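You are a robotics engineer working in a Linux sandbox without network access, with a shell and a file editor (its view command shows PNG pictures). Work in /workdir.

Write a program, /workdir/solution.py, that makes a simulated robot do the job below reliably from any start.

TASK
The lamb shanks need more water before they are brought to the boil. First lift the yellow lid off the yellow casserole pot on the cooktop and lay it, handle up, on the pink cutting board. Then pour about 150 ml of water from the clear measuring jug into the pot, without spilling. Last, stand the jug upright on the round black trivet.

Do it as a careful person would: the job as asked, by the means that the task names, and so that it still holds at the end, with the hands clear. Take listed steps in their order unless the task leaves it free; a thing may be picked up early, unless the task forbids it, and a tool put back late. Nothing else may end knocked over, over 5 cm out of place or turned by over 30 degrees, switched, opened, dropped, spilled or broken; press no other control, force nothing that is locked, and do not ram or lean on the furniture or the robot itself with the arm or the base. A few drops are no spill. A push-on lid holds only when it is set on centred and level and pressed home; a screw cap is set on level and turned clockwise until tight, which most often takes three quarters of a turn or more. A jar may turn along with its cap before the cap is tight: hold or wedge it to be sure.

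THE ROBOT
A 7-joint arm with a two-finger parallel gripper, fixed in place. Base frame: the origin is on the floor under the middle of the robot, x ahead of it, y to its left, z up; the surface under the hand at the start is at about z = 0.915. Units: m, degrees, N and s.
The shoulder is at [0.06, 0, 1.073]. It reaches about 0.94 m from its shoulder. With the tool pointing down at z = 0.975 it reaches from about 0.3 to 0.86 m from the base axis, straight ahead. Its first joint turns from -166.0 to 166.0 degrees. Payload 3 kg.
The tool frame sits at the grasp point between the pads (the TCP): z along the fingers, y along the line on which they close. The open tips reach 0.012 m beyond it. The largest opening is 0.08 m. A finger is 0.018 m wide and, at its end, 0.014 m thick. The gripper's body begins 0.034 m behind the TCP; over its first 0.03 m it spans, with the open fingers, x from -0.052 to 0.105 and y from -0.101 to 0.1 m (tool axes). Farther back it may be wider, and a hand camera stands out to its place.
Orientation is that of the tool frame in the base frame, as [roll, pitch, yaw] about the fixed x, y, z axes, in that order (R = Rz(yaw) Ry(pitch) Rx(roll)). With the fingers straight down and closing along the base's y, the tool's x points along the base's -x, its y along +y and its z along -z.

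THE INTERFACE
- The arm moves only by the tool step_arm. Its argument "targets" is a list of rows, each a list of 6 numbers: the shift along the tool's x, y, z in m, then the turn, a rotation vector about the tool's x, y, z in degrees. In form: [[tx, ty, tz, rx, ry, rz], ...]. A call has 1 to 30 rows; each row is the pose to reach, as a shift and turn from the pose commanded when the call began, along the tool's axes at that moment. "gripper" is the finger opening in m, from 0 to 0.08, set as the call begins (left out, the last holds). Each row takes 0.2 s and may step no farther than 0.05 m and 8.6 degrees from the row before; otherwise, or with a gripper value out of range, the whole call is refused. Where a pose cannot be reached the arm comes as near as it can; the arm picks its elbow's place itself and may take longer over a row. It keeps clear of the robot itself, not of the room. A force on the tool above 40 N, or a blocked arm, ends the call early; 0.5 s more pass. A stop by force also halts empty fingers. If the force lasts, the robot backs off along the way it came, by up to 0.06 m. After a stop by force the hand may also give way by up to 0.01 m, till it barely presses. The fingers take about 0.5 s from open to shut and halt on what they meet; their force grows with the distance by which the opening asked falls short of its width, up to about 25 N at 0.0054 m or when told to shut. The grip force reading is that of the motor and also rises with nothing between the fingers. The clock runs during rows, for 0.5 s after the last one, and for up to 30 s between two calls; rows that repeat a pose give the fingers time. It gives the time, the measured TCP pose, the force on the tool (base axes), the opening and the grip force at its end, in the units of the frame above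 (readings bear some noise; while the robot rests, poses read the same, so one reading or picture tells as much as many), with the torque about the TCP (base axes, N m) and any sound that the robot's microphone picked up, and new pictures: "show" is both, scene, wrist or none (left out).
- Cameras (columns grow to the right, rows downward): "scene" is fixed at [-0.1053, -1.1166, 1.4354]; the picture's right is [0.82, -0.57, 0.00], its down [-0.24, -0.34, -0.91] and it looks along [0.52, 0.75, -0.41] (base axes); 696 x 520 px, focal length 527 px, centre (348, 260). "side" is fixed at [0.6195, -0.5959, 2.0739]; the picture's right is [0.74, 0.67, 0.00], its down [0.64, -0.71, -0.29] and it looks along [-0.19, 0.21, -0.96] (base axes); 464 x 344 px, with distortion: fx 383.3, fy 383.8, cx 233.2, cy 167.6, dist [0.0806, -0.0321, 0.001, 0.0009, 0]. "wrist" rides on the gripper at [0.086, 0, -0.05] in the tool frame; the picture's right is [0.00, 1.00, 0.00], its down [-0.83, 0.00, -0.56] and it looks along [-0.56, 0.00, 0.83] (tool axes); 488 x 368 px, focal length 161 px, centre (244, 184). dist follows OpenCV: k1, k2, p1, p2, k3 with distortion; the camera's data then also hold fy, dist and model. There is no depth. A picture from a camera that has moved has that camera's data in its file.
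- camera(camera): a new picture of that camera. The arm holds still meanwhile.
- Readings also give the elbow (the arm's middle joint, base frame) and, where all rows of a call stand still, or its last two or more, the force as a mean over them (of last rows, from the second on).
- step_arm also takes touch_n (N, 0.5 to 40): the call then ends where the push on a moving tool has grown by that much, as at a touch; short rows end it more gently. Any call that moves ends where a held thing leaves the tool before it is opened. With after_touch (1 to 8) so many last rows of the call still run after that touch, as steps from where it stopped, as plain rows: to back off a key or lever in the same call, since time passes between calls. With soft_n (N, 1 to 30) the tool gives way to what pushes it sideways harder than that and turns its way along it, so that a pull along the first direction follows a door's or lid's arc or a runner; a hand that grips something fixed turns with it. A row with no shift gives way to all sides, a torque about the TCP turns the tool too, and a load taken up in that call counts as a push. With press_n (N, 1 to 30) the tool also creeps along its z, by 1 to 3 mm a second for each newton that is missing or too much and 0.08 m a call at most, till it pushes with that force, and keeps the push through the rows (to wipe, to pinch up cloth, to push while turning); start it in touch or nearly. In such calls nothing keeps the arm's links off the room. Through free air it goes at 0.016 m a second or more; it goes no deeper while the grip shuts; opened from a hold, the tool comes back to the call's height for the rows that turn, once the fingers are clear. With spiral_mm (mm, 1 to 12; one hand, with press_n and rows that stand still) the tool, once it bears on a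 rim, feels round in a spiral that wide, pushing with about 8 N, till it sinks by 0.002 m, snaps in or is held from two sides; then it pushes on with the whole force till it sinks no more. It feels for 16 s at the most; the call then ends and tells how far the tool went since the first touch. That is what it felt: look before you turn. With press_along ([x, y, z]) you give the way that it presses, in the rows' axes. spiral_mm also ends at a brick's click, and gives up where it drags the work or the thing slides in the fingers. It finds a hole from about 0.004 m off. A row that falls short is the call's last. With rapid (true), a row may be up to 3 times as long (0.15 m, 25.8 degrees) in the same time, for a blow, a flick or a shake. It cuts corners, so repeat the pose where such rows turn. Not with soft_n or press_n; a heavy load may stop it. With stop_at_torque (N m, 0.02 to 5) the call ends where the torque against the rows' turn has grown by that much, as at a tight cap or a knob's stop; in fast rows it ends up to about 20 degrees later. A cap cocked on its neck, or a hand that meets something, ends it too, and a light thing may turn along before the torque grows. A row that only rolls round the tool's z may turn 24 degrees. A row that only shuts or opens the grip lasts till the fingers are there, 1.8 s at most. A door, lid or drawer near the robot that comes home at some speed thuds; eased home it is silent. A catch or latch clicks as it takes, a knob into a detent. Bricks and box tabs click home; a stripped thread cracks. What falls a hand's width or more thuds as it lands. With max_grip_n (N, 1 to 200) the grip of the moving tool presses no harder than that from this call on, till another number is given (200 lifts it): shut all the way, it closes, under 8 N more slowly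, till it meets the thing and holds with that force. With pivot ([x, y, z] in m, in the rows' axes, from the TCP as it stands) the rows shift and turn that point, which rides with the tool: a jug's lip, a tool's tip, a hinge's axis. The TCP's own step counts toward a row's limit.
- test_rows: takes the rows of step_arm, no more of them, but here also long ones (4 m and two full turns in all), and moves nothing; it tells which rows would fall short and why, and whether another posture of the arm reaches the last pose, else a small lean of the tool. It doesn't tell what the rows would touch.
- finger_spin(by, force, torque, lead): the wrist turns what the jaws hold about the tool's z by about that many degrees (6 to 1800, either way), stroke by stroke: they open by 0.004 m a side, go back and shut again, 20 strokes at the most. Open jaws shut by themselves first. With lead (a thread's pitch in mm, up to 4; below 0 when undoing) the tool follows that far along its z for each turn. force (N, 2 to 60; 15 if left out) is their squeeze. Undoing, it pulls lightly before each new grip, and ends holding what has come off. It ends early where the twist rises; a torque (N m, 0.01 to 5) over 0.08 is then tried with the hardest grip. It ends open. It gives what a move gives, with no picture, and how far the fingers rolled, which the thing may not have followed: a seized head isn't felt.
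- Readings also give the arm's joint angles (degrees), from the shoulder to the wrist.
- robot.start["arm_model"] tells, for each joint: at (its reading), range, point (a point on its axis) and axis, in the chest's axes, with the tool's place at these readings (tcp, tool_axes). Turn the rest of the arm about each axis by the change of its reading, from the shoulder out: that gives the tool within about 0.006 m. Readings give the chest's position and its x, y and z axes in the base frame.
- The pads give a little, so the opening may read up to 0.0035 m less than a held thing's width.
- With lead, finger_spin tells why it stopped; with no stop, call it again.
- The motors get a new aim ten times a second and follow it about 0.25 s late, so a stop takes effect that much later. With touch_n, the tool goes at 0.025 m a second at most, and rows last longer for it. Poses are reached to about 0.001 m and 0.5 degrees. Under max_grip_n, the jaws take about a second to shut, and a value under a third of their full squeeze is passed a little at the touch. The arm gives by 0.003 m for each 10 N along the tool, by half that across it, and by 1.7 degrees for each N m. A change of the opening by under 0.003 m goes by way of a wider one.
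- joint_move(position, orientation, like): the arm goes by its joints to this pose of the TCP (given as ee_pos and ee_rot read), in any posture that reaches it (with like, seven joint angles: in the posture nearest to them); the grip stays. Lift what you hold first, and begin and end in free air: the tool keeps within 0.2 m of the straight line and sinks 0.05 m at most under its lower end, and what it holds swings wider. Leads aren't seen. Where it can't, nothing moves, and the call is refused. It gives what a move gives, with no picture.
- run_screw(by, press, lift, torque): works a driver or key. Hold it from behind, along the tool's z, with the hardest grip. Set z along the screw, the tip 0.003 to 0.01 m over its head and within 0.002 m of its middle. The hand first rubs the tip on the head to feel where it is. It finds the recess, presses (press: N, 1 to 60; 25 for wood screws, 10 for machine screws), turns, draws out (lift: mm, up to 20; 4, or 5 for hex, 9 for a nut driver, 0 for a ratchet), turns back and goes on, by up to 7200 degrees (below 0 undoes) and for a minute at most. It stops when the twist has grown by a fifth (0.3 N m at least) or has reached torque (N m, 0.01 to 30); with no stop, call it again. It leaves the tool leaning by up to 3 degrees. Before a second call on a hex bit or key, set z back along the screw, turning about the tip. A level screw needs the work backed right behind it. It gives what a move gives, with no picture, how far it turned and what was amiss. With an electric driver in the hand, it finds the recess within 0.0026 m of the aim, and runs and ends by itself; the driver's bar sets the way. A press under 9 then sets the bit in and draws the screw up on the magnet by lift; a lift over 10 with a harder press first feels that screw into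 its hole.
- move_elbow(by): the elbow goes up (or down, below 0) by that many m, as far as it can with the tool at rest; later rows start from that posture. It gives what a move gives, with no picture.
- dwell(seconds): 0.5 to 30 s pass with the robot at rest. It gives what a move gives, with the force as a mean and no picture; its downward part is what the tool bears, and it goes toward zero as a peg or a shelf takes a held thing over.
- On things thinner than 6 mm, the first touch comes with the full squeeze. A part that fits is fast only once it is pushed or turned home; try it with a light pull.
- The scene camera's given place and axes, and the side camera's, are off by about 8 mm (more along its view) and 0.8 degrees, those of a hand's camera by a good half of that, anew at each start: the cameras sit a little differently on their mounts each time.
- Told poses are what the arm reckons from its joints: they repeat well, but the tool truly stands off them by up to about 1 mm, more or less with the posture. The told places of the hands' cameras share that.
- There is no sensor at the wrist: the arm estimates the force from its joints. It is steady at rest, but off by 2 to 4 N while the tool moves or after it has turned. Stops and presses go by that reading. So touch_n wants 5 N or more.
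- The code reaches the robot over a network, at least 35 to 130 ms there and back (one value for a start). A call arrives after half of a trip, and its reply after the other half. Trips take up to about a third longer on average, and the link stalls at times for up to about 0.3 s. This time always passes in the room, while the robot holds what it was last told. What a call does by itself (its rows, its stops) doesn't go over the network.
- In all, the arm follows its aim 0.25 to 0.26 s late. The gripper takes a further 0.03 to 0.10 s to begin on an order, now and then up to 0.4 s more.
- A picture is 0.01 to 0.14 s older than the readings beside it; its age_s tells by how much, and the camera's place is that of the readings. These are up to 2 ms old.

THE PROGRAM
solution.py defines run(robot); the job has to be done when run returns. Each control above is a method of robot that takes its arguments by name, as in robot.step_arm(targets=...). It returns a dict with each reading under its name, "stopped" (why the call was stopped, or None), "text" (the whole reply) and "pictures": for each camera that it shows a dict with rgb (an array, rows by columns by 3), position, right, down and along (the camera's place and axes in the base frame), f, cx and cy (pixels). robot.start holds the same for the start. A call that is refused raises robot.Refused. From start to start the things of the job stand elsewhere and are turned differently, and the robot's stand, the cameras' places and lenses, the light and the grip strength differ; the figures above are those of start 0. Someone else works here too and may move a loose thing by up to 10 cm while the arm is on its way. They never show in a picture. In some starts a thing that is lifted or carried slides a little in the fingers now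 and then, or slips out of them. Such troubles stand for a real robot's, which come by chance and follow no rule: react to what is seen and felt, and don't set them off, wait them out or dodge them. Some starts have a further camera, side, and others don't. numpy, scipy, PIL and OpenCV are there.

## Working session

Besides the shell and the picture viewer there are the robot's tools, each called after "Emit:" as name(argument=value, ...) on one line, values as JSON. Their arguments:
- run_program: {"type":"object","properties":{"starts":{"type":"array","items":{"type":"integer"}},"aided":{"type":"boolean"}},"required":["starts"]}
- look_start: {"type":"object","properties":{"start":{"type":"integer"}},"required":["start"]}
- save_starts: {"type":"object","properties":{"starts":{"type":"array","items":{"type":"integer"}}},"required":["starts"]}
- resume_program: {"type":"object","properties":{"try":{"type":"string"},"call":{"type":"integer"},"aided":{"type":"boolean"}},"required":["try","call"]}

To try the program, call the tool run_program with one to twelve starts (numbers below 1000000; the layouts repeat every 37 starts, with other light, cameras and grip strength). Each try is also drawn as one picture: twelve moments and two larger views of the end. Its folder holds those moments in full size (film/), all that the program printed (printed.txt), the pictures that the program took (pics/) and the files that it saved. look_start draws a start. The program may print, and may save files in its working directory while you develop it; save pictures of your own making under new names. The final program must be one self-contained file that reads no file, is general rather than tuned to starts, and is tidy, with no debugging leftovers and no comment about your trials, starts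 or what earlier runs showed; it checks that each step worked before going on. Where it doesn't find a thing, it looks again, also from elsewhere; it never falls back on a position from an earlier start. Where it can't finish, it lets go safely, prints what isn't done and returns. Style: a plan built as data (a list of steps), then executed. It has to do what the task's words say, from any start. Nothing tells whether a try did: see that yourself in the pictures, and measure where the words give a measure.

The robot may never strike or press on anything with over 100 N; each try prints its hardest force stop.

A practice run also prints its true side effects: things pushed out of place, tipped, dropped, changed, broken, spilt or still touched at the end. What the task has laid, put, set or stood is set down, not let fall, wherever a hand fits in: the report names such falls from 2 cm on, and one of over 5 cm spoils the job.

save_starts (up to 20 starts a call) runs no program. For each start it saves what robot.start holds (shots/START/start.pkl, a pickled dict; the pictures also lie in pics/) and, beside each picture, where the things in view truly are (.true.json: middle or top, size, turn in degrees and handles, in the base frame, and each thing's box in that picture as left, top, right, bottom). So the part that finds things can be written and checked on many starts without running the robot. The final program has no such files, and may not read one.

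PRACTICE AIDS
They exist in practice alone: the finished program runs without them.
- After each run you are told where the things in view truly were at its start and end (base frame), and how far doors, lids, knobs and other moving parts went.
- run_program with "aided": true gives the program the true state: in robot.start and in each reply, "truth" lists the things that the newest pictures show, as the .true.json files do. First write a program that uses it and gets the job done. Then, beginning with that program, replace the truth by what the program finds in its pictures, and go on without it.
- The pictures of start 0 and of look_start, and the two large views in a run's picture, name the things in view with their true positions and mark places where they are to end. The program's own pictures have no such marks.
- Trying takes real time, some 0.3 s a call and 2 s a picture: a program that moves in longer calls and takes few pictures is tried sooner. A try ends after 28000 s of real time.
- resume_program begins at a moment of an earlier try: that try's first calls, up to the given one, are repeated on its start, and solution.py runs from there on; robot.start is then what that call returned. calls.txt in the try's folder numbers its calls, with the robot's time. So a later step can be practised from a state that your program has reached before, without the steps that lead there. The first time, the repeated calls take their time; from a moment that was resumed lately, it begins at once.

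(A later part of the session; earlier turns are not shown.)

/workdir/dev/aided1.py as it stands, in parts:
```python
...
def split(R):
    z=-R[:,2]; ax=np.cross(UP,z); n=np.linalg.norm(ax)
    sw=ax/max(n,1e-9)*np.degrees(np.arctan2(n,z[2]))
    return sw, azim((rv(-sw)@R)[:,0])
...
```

Emit:
run_program(starts=[2000,2001,2002,2003,2004,2005,2006,2007,2008,2009,2010,1036])

```text
start 2000: the program ran to its end; ended at 227 s after 122 calls; force stops 0; side effects: none; picture: runs/049_start2000/film.png
truly, at the start (base frame, m): casserole lid middle [0.778, 0.341, 1.06], turned -119.0 degrees; pink cutting board middle [0.891, -0.011, 0.922], turned 9.0 degrees; measuring jug middle [0.37, 0.095, 0.987], turned -90.0 degrees; casserole pot middle [0.771, 0.384, 0.97], turned -105.0 degrees; trivet top [0.369, -0.133, 0.933], turned -5.0 degrees; trivet middle [0.369, -0.133, 0.924], turned -5.0 degrees; mushroom gills middle [0.634, -0.31, 0.958], turned -70.0 degrees; mushroom gills middle [0.638, -0.297, 0.958], turned -70.0 degrees; mushroom gills middle [0.64, -0.33, 0.958], turned -70.0 degrees; mushroom gills middle [0.655, -0.288, 0.958], turned -70.0 degrees; mushroom stem middle [0.665, -0.315, 0.969], turned -70.0 degrees; mushroom gills middle [0.65, -0.344, 0.958], turned -70.0 degrees; mushroom gills middle [0.674, -0.284, 0.958], turned -70.0 degrees; portobello mushroom middle [0.665, -0.315, 0.951], turned -70.0 degrees; mushroom gills middle [0.663, -0.346, 0.958], turned -70.0 degrees; mushroom gills middle [0.685, -0.291, 0.958], turned -70.0 degrees
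truly, at the end (base frame, m): casserole lid middle [0.882, -0.015, 0.966], turned 130.0 degrees; pink cutting board middle [0.891, -0.011, 0.922], turned 9.0 degrees; measuring jug middle [0.384, -0.13, 1.005], turned 21.0 degrees; casserole pot middle [0.771, 0.384, 0.97], turned -105.0 degrees; trivet top [0.369, -0.133, 0.933], turned -5.0 degrees; trivet middle [0.369, -0.133, 0.924], turned -5.0 degrees; mushroom gills middle [0.638, -0.297, 0.958], turned -70.0 degrees; mushroom gills middle [0.655, -0.288, 0.958], turned -70.0 degrees; mushroom gills middle [0.634, -0.31, 0.958], turned -70.0 degrees; mushroom gills middle [0.674, -0.284, 0.958], turned -70.0 degrees; mushroom stem middle [0.665, -0.315, 0.969], turned -70.0 degrees; mushroom gills middle [0.64, -0.33, 0.958], turned -70.0 degrees; mushroom gills middle [0.685, -0.291, 0.958], turned -70.0 degrees; portobello mushroom middle [0.665, -0.315, 0.951], turned -70.0 degrees; mushroom gills middle [0.65, -0.344, 0.958], turned -70.0 degrees; mushroom gills middle [0.694, -0.311, 0.958], turned -70.0 degrees
truly, parts that move: front right burner knob turns from 0 (shut) to 190 (open) degrees: 0 at the start, 0 to 0 on the way, 0 at the end; top kitchen unit drawer slides from 0 (shut) to 635 (open) mm: 0 at the start, 0 to 0 on the way, 0 at the end; back right burner knob turns from 0 (shut) to 190 (open) degrees: 0 at the start, 0 to 0 on the way, 0 at the end; second kitchen unit drawer slides from 0 (shut) to 635 (open) mm: 0 at the start, 0 to 0 on the way, 0 at the end
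Poured about 147 ml.
Done.

start 2001: the program ran to its end; ended at 187 s after 102 calls; force stops 0; side effects: none; picture: runs/049_start2001/film.png
truly, at the start (base frame, m): casserole lid middle [0.45, 0.579, 1.06], turned -74.0 degrees; pink cutting board middle [0.781, 0.385, 0.922], turned -153.0 degrees; measuring jug middle [0.436, 0.171, 0.987], turned 165.0 degrees; casserole pot middle [0.415, 0.604, 0.97], turned -60.0 degrees; trivet top [0.544, -0.076, 0.933], turned -14.0 degrees
truly, at the end (base frame, m): casserole lid middle [0.783, 0.388, 0.966], turned -112.0 degrees; pink cutting board middle [0.781, 0.385, 0.922], turned -153.0 degrees; measuring jug middle [0.552, -0.063, 1.005], turned 62.0 degrees; casserole pot middle [0.415, 0.604, 0.97], turned -60.0 degrees; trivet top [0.544, -0.076, 0.933], turned -14.0 degrees; trivet middle [0.544, -0.076, 0.924], turned -14.0 degrees; mushroom gills middle [0.803, 0.029, 0.958], turned -25.0 degrees; mushroom gills middle [0.809, 0.017, 0.958], turned -25.0 degrees; mushroom gills middle [0.808, 0.048, 0.958], turned -25.0 degrees; mushroom gills middle [0.828, 0.007, 0.958], turned -25.0 degrees; mushroom gills middle [0.819, 0.063, 0.958], turned -25.0 degrees; mushroom stem middle [0.834, 0.035, 0.969], turned -25.0 degrees; mushroom gills middle [0.844, 0.004, 0.958], turned -25.0 degrees; mushroom gills middle [0.832, 0.067, 0.958], turned -25.0 degrees; portobello mushroom middle [0.834, 0.035, 0.951], turned -25.0 degrees
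truly, parts that move: front right burner knob turns from 0 (shut) to 190 (open) degrees: 0 at the start, 0 to 0 on the way, 0 at the end; back right burner knob turns from 0 (shut) to 190 (open) degrees: 0 at the start, 0 to 0 on the way, 0 at the end; top kitchen unit drawer slides from 0 (shut) to 635 (open) mm: 0 at the start, 0 to 0 on the way, 0 at the end; second kitchen unit drawer slides from 0 (shut) to 635 (open) mm: 0 at the start, 0 to 0 on the way, 0 at the end; oven dial turns from 0 (shut) to 240 (open) degrees: 0 at the start, 0 to 0 on the way, 0 at the end
Poured about 150 ml.
Done.

start 2002: the program ran to its end; ended at 177 s after 99 calls; force stops 0; side effects: none; picture: runs/049_start2002/film.png
truly, at the start (base frame, m): casserole lid middle [0.728, -0.159, 1.06], turned -119.0 degrees; pink cutting board middle [0.696, -0.45, 0.922], turned 76.0 degrees; measuring jug middle [0.349, -0.412, 0.987], turned 160.0 degrees; casserole pot middle [0.721, -0.116, 0.97], turned -105.0 degrees; trivet top [0.305, -0.647, 0.933], turned 143.0 degrees
truly, at the end (base frame, m): casserole lid middle [0.697, -0.45, 0.966], turned 176.0 degrees; pink cutting board middle [0.696, -0.45, 0.922], turned 76.0 degrees; measuring jug middle [0.319, -0.643, 1.005], turned 32.0 degrees; casserole pot middle [0.721, -0.116, 0.97], turned -105.0 degrees; trivet top [0.305, -0.647, 0.933], turned 143.0 degrees; trivet middle [0.305, -0.647, 0.924], turned 143.0 degrees
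truly, parts that move: front right burner knob turns from 0 (shut) to 190 (open) degrees: 0 at the start, 0 to 0 on the way, 0 at the end; back right burner knob turns from 0 (shut) to 190 (open) degrees: 0 at the start, 0 to 0 on the way, 0 at the end; top kitchen unit drawer slides from 0 (shut) to 635 (open) mm: 0 at the start, 0 to 0 on the way, 0 at the end; oven dial turns from 0 (shut) to 240 (open) degrees: 0 at the start, 0 to 0 on the way, 0 at the end
Poured about 153 ml.
Done.

start 2003: the program ran to its end; ended at 190 s after 103 calls; force stops 0; side effects: none; picture: runs/049_start2003/film.png
truly, at the start (base frame, m): casserole lid middle [0.678, -0.159, 1.06], turned -119.0 degrees; pink cutting board middle [0.71, -0.552, 0.922], turned -93.0 degrees; measuring jug middle [0.264, -0.352, 0.987], turned -17.0 degrees; casserole pot middle [0.671, -0.117, 0.97], turned -105.0 degrees; trivet top [0.266, -0.658, 0.933], turned -13.0 degrees; onion wedge middle [0.612, -0.065, 0.97], turned 72.0 degrees; onion wedge middle [0.599, -0.116, 0.969], turned 44.0 degrees; lamb shank middle [0.626, -0.142, 0.952], turned -101.0 degrees; lamb shank middle [0.689, -0.04, 0.956], turned 162.0 degrees
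truly, at the end (base frame, m): casserole lid middle [0.709, -0.552, 0.966], turned -52.0 degrees; pink cutting board middle [0.71, -0.552, 0.922], turned -93.0 degrees; measuring jug middle [0.28, -0.653, 1.005], turned 22.0 degrees; casserole pot middle [0.671, -0.117, 0.97], turned -105.0 degrees; trivet top [0.266, -0.658, 0.933], turned -13.0 degrees; trivet middle [0.266, -0.658, 0.924], turned -13.0 degrees
truly, parts that move: front right burner knob turns from 0 (shut) to 190 (open) degrees: 0 at the start, 0 to 0 on the way, 0 at the end; back right burner knob turns from 0 (shut) to 190 (open) degrees: 0 at the start, 0 to 0 on the way, 0 at the end; top kitchen unit drawer slides from 0 (shut) to 635 (open) mm: 0 at the start, 0 to 0 on the way, 0 at the end; oven dial turns from 0 (shut) to 240 (open) degrees: 0 at the start, 0 to 0 on the way, 0 at the end
Poured about 150 ml.
Done.

start 2004: the program ran to its end; ended at 255 s after 135 calls; force stops 0; side effects: none; picture: runs/049_start2004/film.png
truly, at the start (base frame, m): casserole lid middle [0.678, -0.159, 1.06], turned -119.0 degrees; pink cutting board middle [0.714, -0.519, 0.922], turned -31.0 degrees; measuring jug middle [0.359, -0.427, 0.987], turned -63.0 degrees; casserole pot middle [0.671, -0.116, 0.97], turned -105.0 degrees; trivet top [0.292, -0.721, 0.933], turned 57.0 degrees
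truly, at the end (base frame, m): casserole lid middle [0.712, -0.519, 0.966], turned -72.0 degrees; pink cutting board middle [0.714, -0.519, 0.922], turned -31.0 degrees; measuring jug middle [0.299, -0.709, 1.005], turned 72.0 degrees; casserole pot middle [0.671, -0.116, 0.97], turned -105.0 degrees; trivet top [0.292, -0.721, 0.933], turned 57.0 degrees; trivet middle [0.292, -0.721, 0.924], turned 57.0 degrees
truly, parts that move: front right burner knob turns from 0 (shut) to 190 (open) degrees: 0 at the start, 0 to 0 on the way, 0 at the end; back right burner knob turns from 0 (shut) to 190 (open) degrees: 0 at the start, 0 to 0 on the way, 0 at the end; top kitchen unit drawer slides from 0 (shut) to 635 (open) mm: 0 at the start, 0 to 0 on the way, 0 at the end; second kitchen unit drawer slides from 0 (shut) to 635 (open) mm: 0 at the start, 0 to 0 on the way, 0 at the end; oven dial turns from 0 (shut) to 240 (open) degrees: 0 at the start, 0 to 0 on the way, 0 at the end
Poured about 144 ml.
Done.

start 2005: the program ran to its end; ended at 188 s after 101 calls; force stops 0; side effects: none; picture: runs/049_start2005/film.png
truly, at the start (base frame, m): casserole lid middle [0.45, 0.58, 1.06], turned -74.0 degrees; pink cutting board middle [0.782, 0.443, 0.922], turned 140.0 degrees; measuring jug middle [0.576, 0.128, 0.987], turned 45.0 degrees; casserole pot middle [0.415, 0.604, 0.97], turned -60.0 degrees; trivet top [0.637, -0.152, 0.933], turned 20.0 degrees; trivet middle [0.637, -0.152, 0.924], turned 20.0 degrees; mushroom gills middle [0.803, 0.03, 0.958], turned -25.0 degrees; mushroom gills middle [0.809, 0.018, 0.958], turned -25.0 degrees; mushroom gills middle [0.808, 0.048, 0.958], turned -25.0 degrees; mushroom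 gills middle [0.828, 0.007, 0.958], turned -25.0 degrees
truly, at the end (base frame, m): casserole lid middle [0.755, 0.423, 0.966], turned -138.0 degrees; pink cutting board middle [0.782, 0.443, 0.922], turned 140.0 degrees; measuring jug middle [0.645, -0.142, 1.005], turned 52.0 degrees; casserole pot middle [0.415, 0.604, 0.97], turned -60.0 degrees; trivet top [0.637, -0.152, 0.933], turned 20.0 degrees; trivet middle [0.637, -0.152, 0.924], turned 20.0 degrees; mushroom gills middle [0.803, 0.03, 0.958], turned -25.0 degrees; mushroom gills middle [0.809, 0.018, 0.958], turned -25.0 degrees; mushroom gills middle [0.808, 0.048, 0.958], turned -25.0 degrees; mushroom gills middle [0.828, 0.007, 0.958], turned -25.0 degrees; mushroom stem middle [0.834, 0.036, 0.969], turned -25.0 degrees; mushroom gills middle [0.819, 0.064, 0.958], turned -25.0 degrees; mushroom gills middle [0.844, 0.005, 0.958], turned -25.0 degrees; portobello mushroom middle [0.834, 0.036, 0.951], turned -25.0 degrees
truly, parts that move: top kitchen unit drawer slides from 0 (shut) to 635 (open) mm: 0 at the start, 0 to 0 on the way, 0 at the end; front right burner knob turns from 0 (shut) to 190 (open) degrees: 0 at the start, 0 to 0 on the way, 0 at the end; back right burner knob turns from 0 (shut) to 190 (open) degrees: 0 at the start, 0 to 0 on the way, 0 at the end
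Poured about 144 ml.
Done.

start 2006: the program ran to its end; ended at 182 s after 100 calls; force stops 0; side effects: none; picture: runs/049_start2006/film.png
truly, at the start (base frame, m): casserole lid middle [0.678, -0.109, 1.06], turned -119.0 degrees; pink cutting board middle [0.691, -0.461, 0.922], turned -41.0 degrees; measuring jug middle [0.265, -0.301, 0.987], turned 30.0 degrees; casserole pot middle [0.671, -0.066, 0.97], turned -105.0 degrees; trivet top [0.268, -0.658, 0.933], turned -9.0 degrees; onion wedge middle [0.612, -0.015, 0.97], turned 72.0 degrees; onion wedge middle [0.599, -0.066, 0.969], turned 44.0 degrees; lamb shank middle [0.626, -0.092, 0.952], turned -101.0 degrees; lamb shank middle [0.689, 0.011, 0.956], turned 162.0 degrees
truly, at the end (base frame, m): casserole lid middle [0.689, -0.461, 0.966], turned -91.0 degrees; pink cutting board middle [0.691, -0.461, 0.922], turned -41.0 degrees; measuring jug middle [0.28, -0.653, 1.005], turned 22.0 degrees; casserole pot middle [0.671, -0.066, 0.97], turned -105.0 degrees; trivet top [0.268, -0.658, 0.933], turned -10.0 degrees; trivet middle [0.268, -0.658, 0.924], turned -10.0 degrees
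truly, parts that move: back right burner knob turns from 0 (shut) to 190 (open) degrees: 0 at the start, 0 to 0 on the way, 0 at the end; front right burner knob turns from 0 (shut) to 190 (open) degrees: 0 at the start, 0 to 0 on the way, 0 at the end; top kitchen unit drawer slides from 0 (shut) to 635 (open) mm: 0 at the start, 0 to 0 on the way, 0 at the end; oven dial turns from 0 (shut) to 240 (open) degrees: 0 at the start, 0 to 0 on the way, 0 at the end
Poured about 156 ml.
Done.

start 2007: the program ran to its end; ended at 184 s after 98 calls; force stops 0; side effects: none; picture: runs/049_start2007/film.png
truly, at the start (base frame, m): casserole lid middle [0.678, -0.209, 1.06], turned -119.0 degrees; pink cutting board middle [0.662, -0.536, 0.922], turned -32.0 degrees; measuring jug middle [0.307, -0.439, 0.987], turned 55.0 degrees; casserole pot middle [0.671, -0.167, 0.97], turned -105.0 degrees; trivet top [0.315, -0.703, 0.933], turned -48.0 degrees; front right burner knob middle [0.274, -0.23, 0.848], turned to 0.0 degrees (shut 0.0, open 190.0)
truly, at the end (base frame, m): casserole lid middle [0.662, -0.535, 0.966], turned -102.0 degrees; pink cutting board middle [0.662, -0.536, 0.922], turned -32.0 degrees; measuring jug middle [0.32, -0.689, 1.005], turned 72.0 degrees; casserole pot middle [0.671, -0.167, 0.97], turned -105.0 degrees; trivet top [0.315, -0.703, 0.933], turned -48.0 degrees; trivet middle [0.315, -0.703, 0.924], turned -48.0 degrees; front right burner knob middle [0.274, -0.23, 0.848], turned to 0.0 degrees (shut 0.0, open 190.0)
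truly, parts that move: front right burner knob turns from 0 (shut) to 190 (open) degrees: 0 at the start, 0 to 0 on the way, 0 at the end; back right burner knob turns from 0 (shut) to 190 (open) degrees: 0 at the start, 0 to 0 on the way, 0 at the end; top kitchen unit drawer slides from 0 (shut) to 635 (open) mm: 0 at the start, 0 to 0 on the way, 0 at the end; second kitchen unit drawer slides from 0 (shut) to 635 (open) mm: 0 at the start, 0 to 0 on the way, 0 at the end; oven dial turns from 0 (shut) to 240 (open) degrees: 0 at the start, 0 to 0 on the way, 0 at the end
Poured about 153 ml.
Done.

start 2008: the program ran to its end; ended at 189 s after 101 calls; force stops 0; side effects: none; picture: runs/049_start2008/film.png
truly, at the start (base frame, m): casserole lid middle [0.678, -0.159, 1.06], turned -119.0 degrees; pink cutting board middle [0.631, -0.575, 0.922], turned -39.0 degrees; measuring jug middle [0.339, -0.342, 0.987], turned -33.0 degrees; casserole pot middle [0.671, -0.117, 0.97], turned -105.0 degrees; trivet top [0.3, -0.726, 0.933], turned 135.0 degrees
truly, at the end (base frame, m): casserole lid middle [0.624, -0.565, 0.966], turned -98.0 degrees; pink cutting board middle [0.631, -0.575, 0.922], turned -39.0 degrees; measuring jug middle [0.305, -0.712, 1.005], turned 82.0 degrees; casserole pot middle [0.671, -0.117, 0.97], turned -105.0 degrees; trivet top [0.3, -0.726, 0.933], turned 135.0 degrees
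truly, parts that move: front right burner knob turns from 0 (shut) to 190 (open) degrees: 0 at the start, 0 to 0 on the way, 0 at the end; back right burner knob turns from 0 (shut) to 190 (open) degrees: 0 at the start, 0 to 0 on the way, 0 at the end; top kitchen unit drawer slides from 0 (shut) to 635 (open) mm: 0 at the start, 0 to 0 on the way, 0 at the end; second kitchen unit drawer slides from 0 (shut) to 635 (open) mm: 0 at the start, 0 to 0 on the way, 0 at the end; oven dial turns from 0 (shut) to 240 (open) degrees: 0 at the start, 0 to 0 on the way, 0 at the end
Poured about 150 ml.
Done.

start 2009: the program ran to its end; ended at 184 s after 100 calls; force stops 0; side effects: none; picture: runs/049_start2009/film.png
truly, at the start (base frame, m): casserole lid middle [0.678, -0.109, 1.06], turned -119.0 degrees; pink cutting board middle [0.634, -0.4, 0.922], turned -172.0 degrees; measuring jug middle [0.344, -0.43, 0.987], turned 60.0 degrees; casserole pot middle [0.671, -0.067, 0.97], turned -105.0 degrees; trivet top [0.297, -0.68, 0.933], turned -113.0 degrees; onion wedge middle [0.612, -0.015, 0.97], turned 72.0 degrees
truly, at the end (base frame, m): casserole lid middle [0.636, -0.403, 0.966], turned 147.0 degrees; pink cutting board middle [0.634, -0.4, 0.922], turned -172.0 degrees; measuring jug middle [0.306, -0.671, 1.005], turned 52.0 degrees; casserole pot middle [0.671, -0.067, 0.97], turned -105.0 degrees; trivet top [0.297, -0.68, 0.933], turned -113.0 degrees; trivet middle [0.297, -0.68, 0.924], turned -113.0 degrees
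truly, parts that move: back right burner knob turns from 0 (shut) to 190 (open) degrees: 0 at the start, 0 to 0 on the way, 0 at the end; oven dial turns from 0 (shut) to 240 (open) degrees: 0 at the start, 0 to 0 on the way, 0 at the end; front right burner knob turns from 0 (shut) to 190 (open) degrees: 0 at the start, 0 to 0 on the way, 0 at the end; top kitchen unit drawer slides from 0 (shut) to 635 (open) mm: 0 at the start, 0 to 0 on the way, 0 at the end
Poured about 153 ml.
Done.

start 2010: the program ran to its end; ended at 182 s after 98 calls; force stops 0; side effects: none; picture: runs/049_start2010/film.png
truly, at the start (base frame, m): casserole lid middle [0.678, -0.159, 1.06], turned -119.0 degrees; pink cutting board middle [0.652, -0.457, 0.922], turned 48.0 degrees; measuring jug middle [0.298, -0.348, 0.987], turned 178.0 degrees; casserole pot middle [0.671, -0.117, 0.97], turned -105.0 degrees; trivet top [0.348, -0.708, 0.933], turned -172.0 degrees
truly, at the end (base frame, m): casserole lid middle [0.652, -0.456, 0.966], turned 159.0 degrees; pink cutting board middle [0.652, -0.457, 0.922], turned 48.0 degrees; measuring jug middle [0.352, -0.693, 1.005], turned 82.0 degrees; casserole pot middle [0.671, -0.117, 0.97], turned -105.0 degrees; trivet top [0.348, -0.708, 0.933], turned -172.0 degrees
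truly, parts that move: front right burner knob turns from 0 (shut) to 190 (open) degrees: 0 at the start, 0 to 0 on the way, 0 at the end; back right burner knob turns from 0 (shut) to 190 (open) degrees: 0 at the start, 0 to 0 on the way, 0 at the end; oven dial turns from 0 (shut) to 240 (open) degrees: 0 at the start, 0 to 0 on the way, 0 at the end; top kitchen unit drawer slides from 0 (shut) to 635 (open) mm: 0 at the start, 0 to 0 on the way, 0 at the end
Poured about 156 ml.
Done.

start 1036: the program ran to its end; ended at 183 s after 101 calls; force stops 0; side effects: none; picture: runs/049_start1036/film.png
truly, at the start (base frame, m): casserole lid middle [0.678, -0.159, 1.06], turned -119.0 degrees; pink cutting board middle [0.642, -0.396, 0.922], turned 0.0 degrees; measuring jug middle [0.311, -0.357, 0.987], turned -138.0 degrees; casserole pot middle [0.671, -0.116, 0.97], turned -105.0 degrees; trivet top [0.296, -0.785, 0.933], turned 113.0 degrees; onion wedge middle [0.612, -0.065, 0.97], turned 72.0 degrees; onion wedge middle [0.599, -0.116, 0.969], turned 44.0 degrees; onion wedge middle [0.665, -0.07, 0.981], turned -148.0 degrees; lamb shank middle [0.626, -0.142, 0.952], turned -101.0 degrees; lamb shank middle [0.689, -0.039, 0.956], turned 162.0 degrees
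truly, at the end (base frame, m): casserole lid middle [0.619, -0.415, 0.966], turned 141.0 degrees; pink cutting board middle [0.642, -0.396, 0.922], turned 0.0 degrees; measuring jug middle [0.286, -0.775, 1.005], turned 142.0 degrees; casserole pot middle [0.671, -0.116, 0.97], turned -105.0 degrees; trivet top [0.296, -0.785, 0.933], turned 113.0 degrees
truly, parts that move: front right burner knob turns from 0 (shut) to 190 (open) degrees: 0 at the start, 0 to 0 on the way, 0 at the end; back right burner knob turns from 0 (shut) to 190 (open) degrees: 0 at the start, 0 to 0 on the way, 0 at the end; top kitchen unit drawer slides from 0 (shut) to 635 (open) mm: 0 at the start, 0 to 0 on the way, 0 at the end; oven dial turns from 0 (shut) to 240 (open) degrees: 0 at the start, 0 to 0 on the way, 0 at the end
Poured about 150 ml.
Done.
```

View /workdir/runs/049_start2000/film.png

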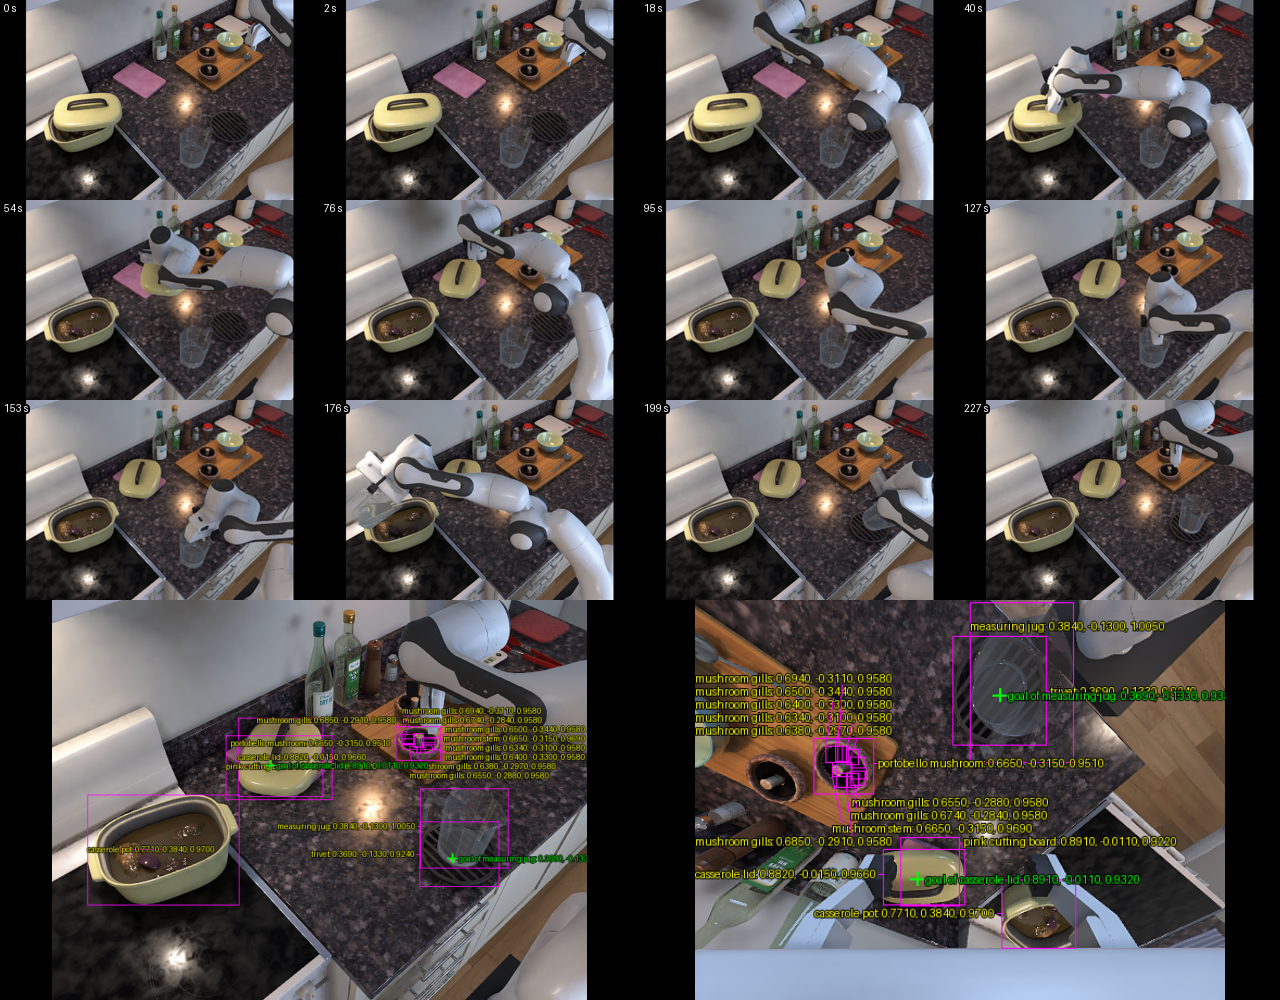

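View /workdir/runs/049_start1036/film.png

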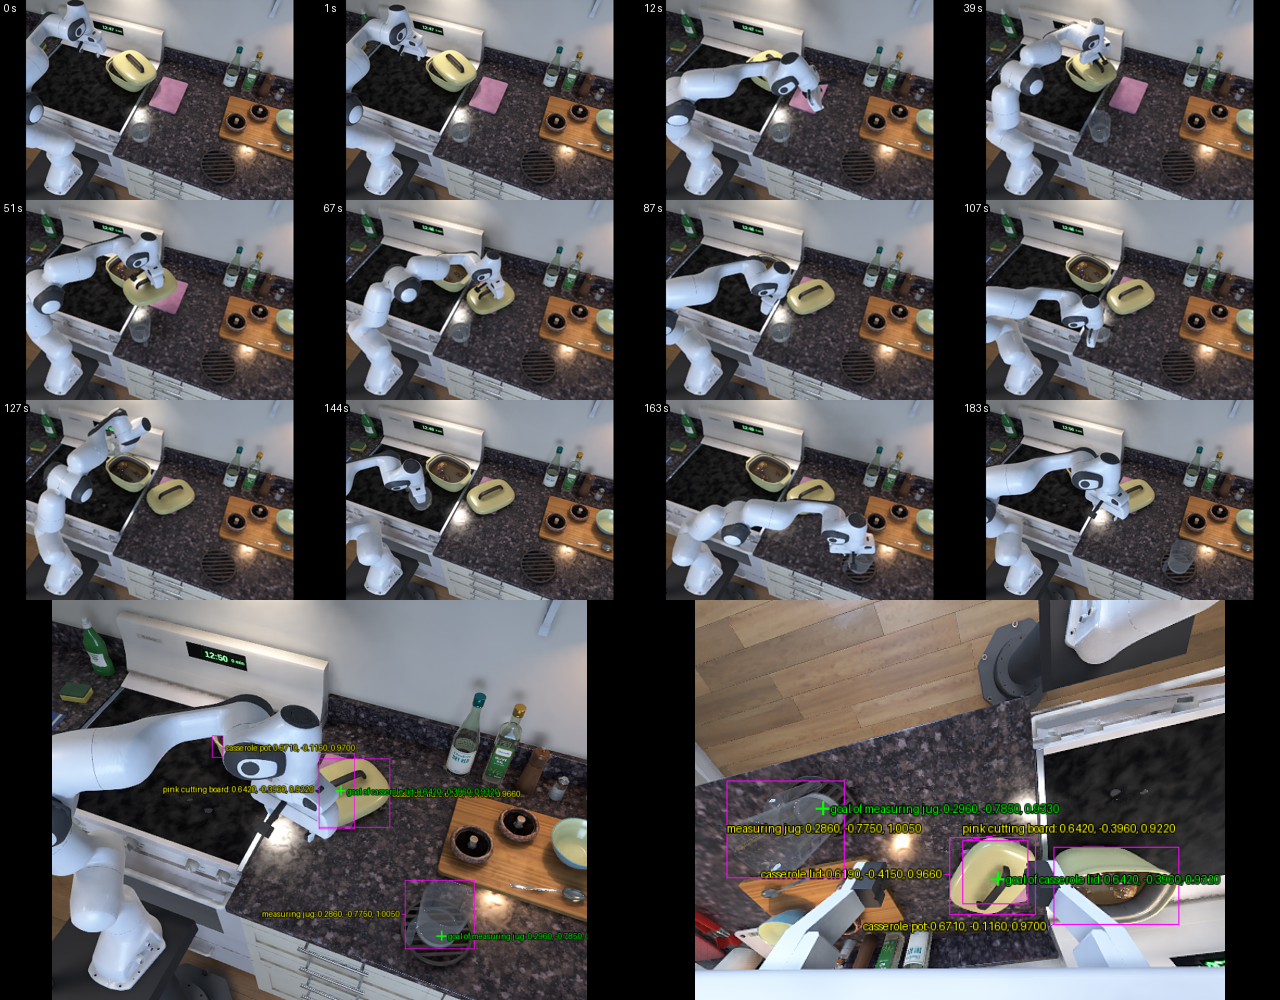

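```bash
cd /workdir && ls runs/049_start2000 runs/049_start2000/film && for d in runs/049_*; do echo "$d: $(tr '\n' '|' < $d/printed.txt)"; done
```

```text
runs/049_start2000:
calls.txt
film
film.png
pics
printed.txt
solution.py

runs/049_start2000/film:
00_0s.png
01_2s.png
02_18s.png
03_40s.png
04_54s.png
05_76s.png
06_95s.png
07_127s.png
08_153s.png
09_176s.png
10_199s.png
11_227s.png
runs/049_start1036: Poured about 150 ml.|Done.|
runs/049_start2000: Poured about 147 ml.|Done.|
runs/049_start2001: Poured about 150 ml.|Done.|
runs/049_start2002: Poured about 153 ml.|Done.|
runs/049_start2003: Poured about 150 ml.|Done.|
runs/049_start2004: Poured about 144 ml.|Done.|
runs/049_start2005: Poured about 144 ml.|Done.|
runs/049_start2006: Poured about 156 ml.|Done.|
runs/049_start2007: Poured about 153 ml.|Done.|
runs/049_start2008: Poured about 150 ml.|Done.|
runs/049_start2009: Poured about 153 ml.|Done.|
runs/049_start2010: Poured about 156 ml.|Done.|
```

```bash
cd /workdir && python3 - <<'E'
import glob, cv2, numpy as np
tiles=[]
for d in sorted(glob.glob('runs/049_*')):
    f=sorted(glob.glob(d+'/film/*.png'))[-1]
    im=cv2.resize(cv2.imread(f),(480,360))
    cv2.putText(im,d.split('start')[1],(6,24),0,0.8,(0,255,255),2)
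    tiles.append(im)
cv2.imwrite('dev/ends_049.png',np.vstack([np.hstack(tiles[i:i+4]) for i in range(0,12,4)]))
E
cmp solution.py runs/049_start2000/solution.py && cp solution.py dev/final_v3.txt && echo same
```

```text
same
```

View /workdir/dev/ends_049.png

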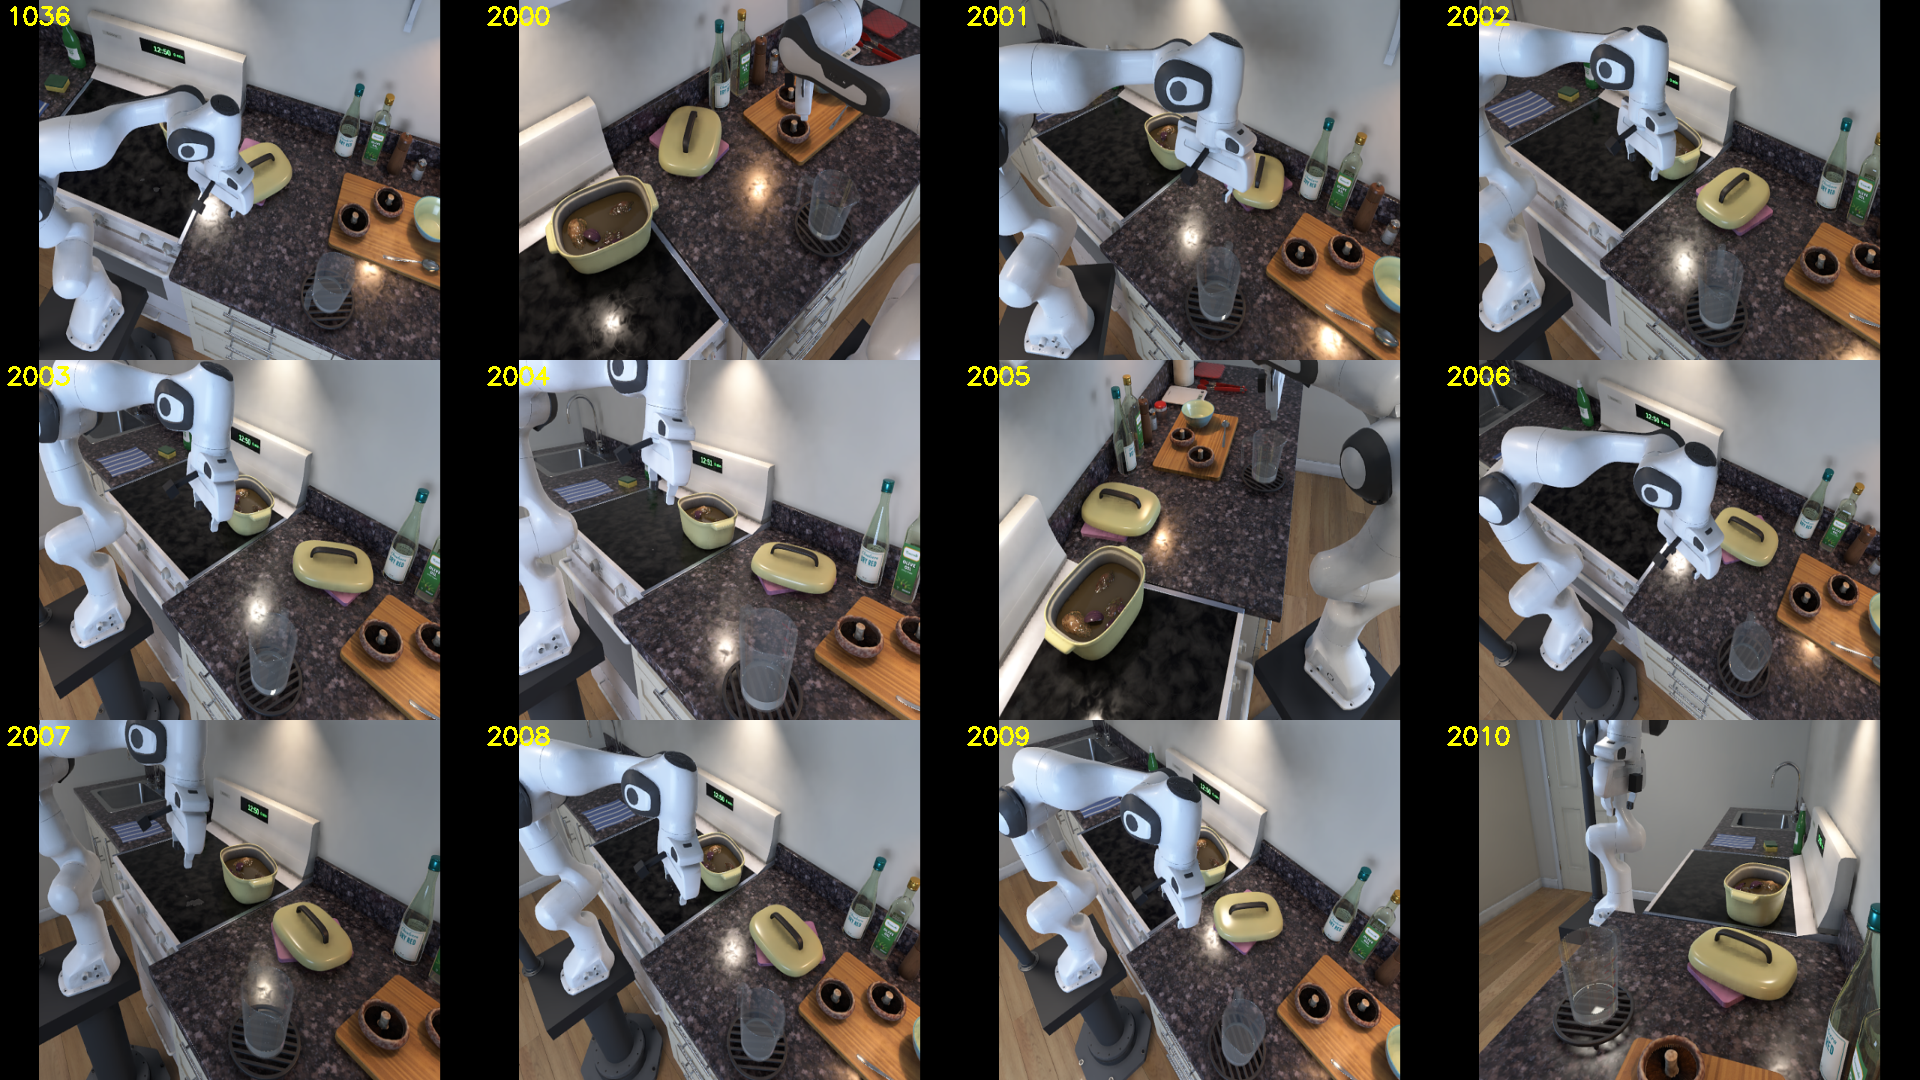

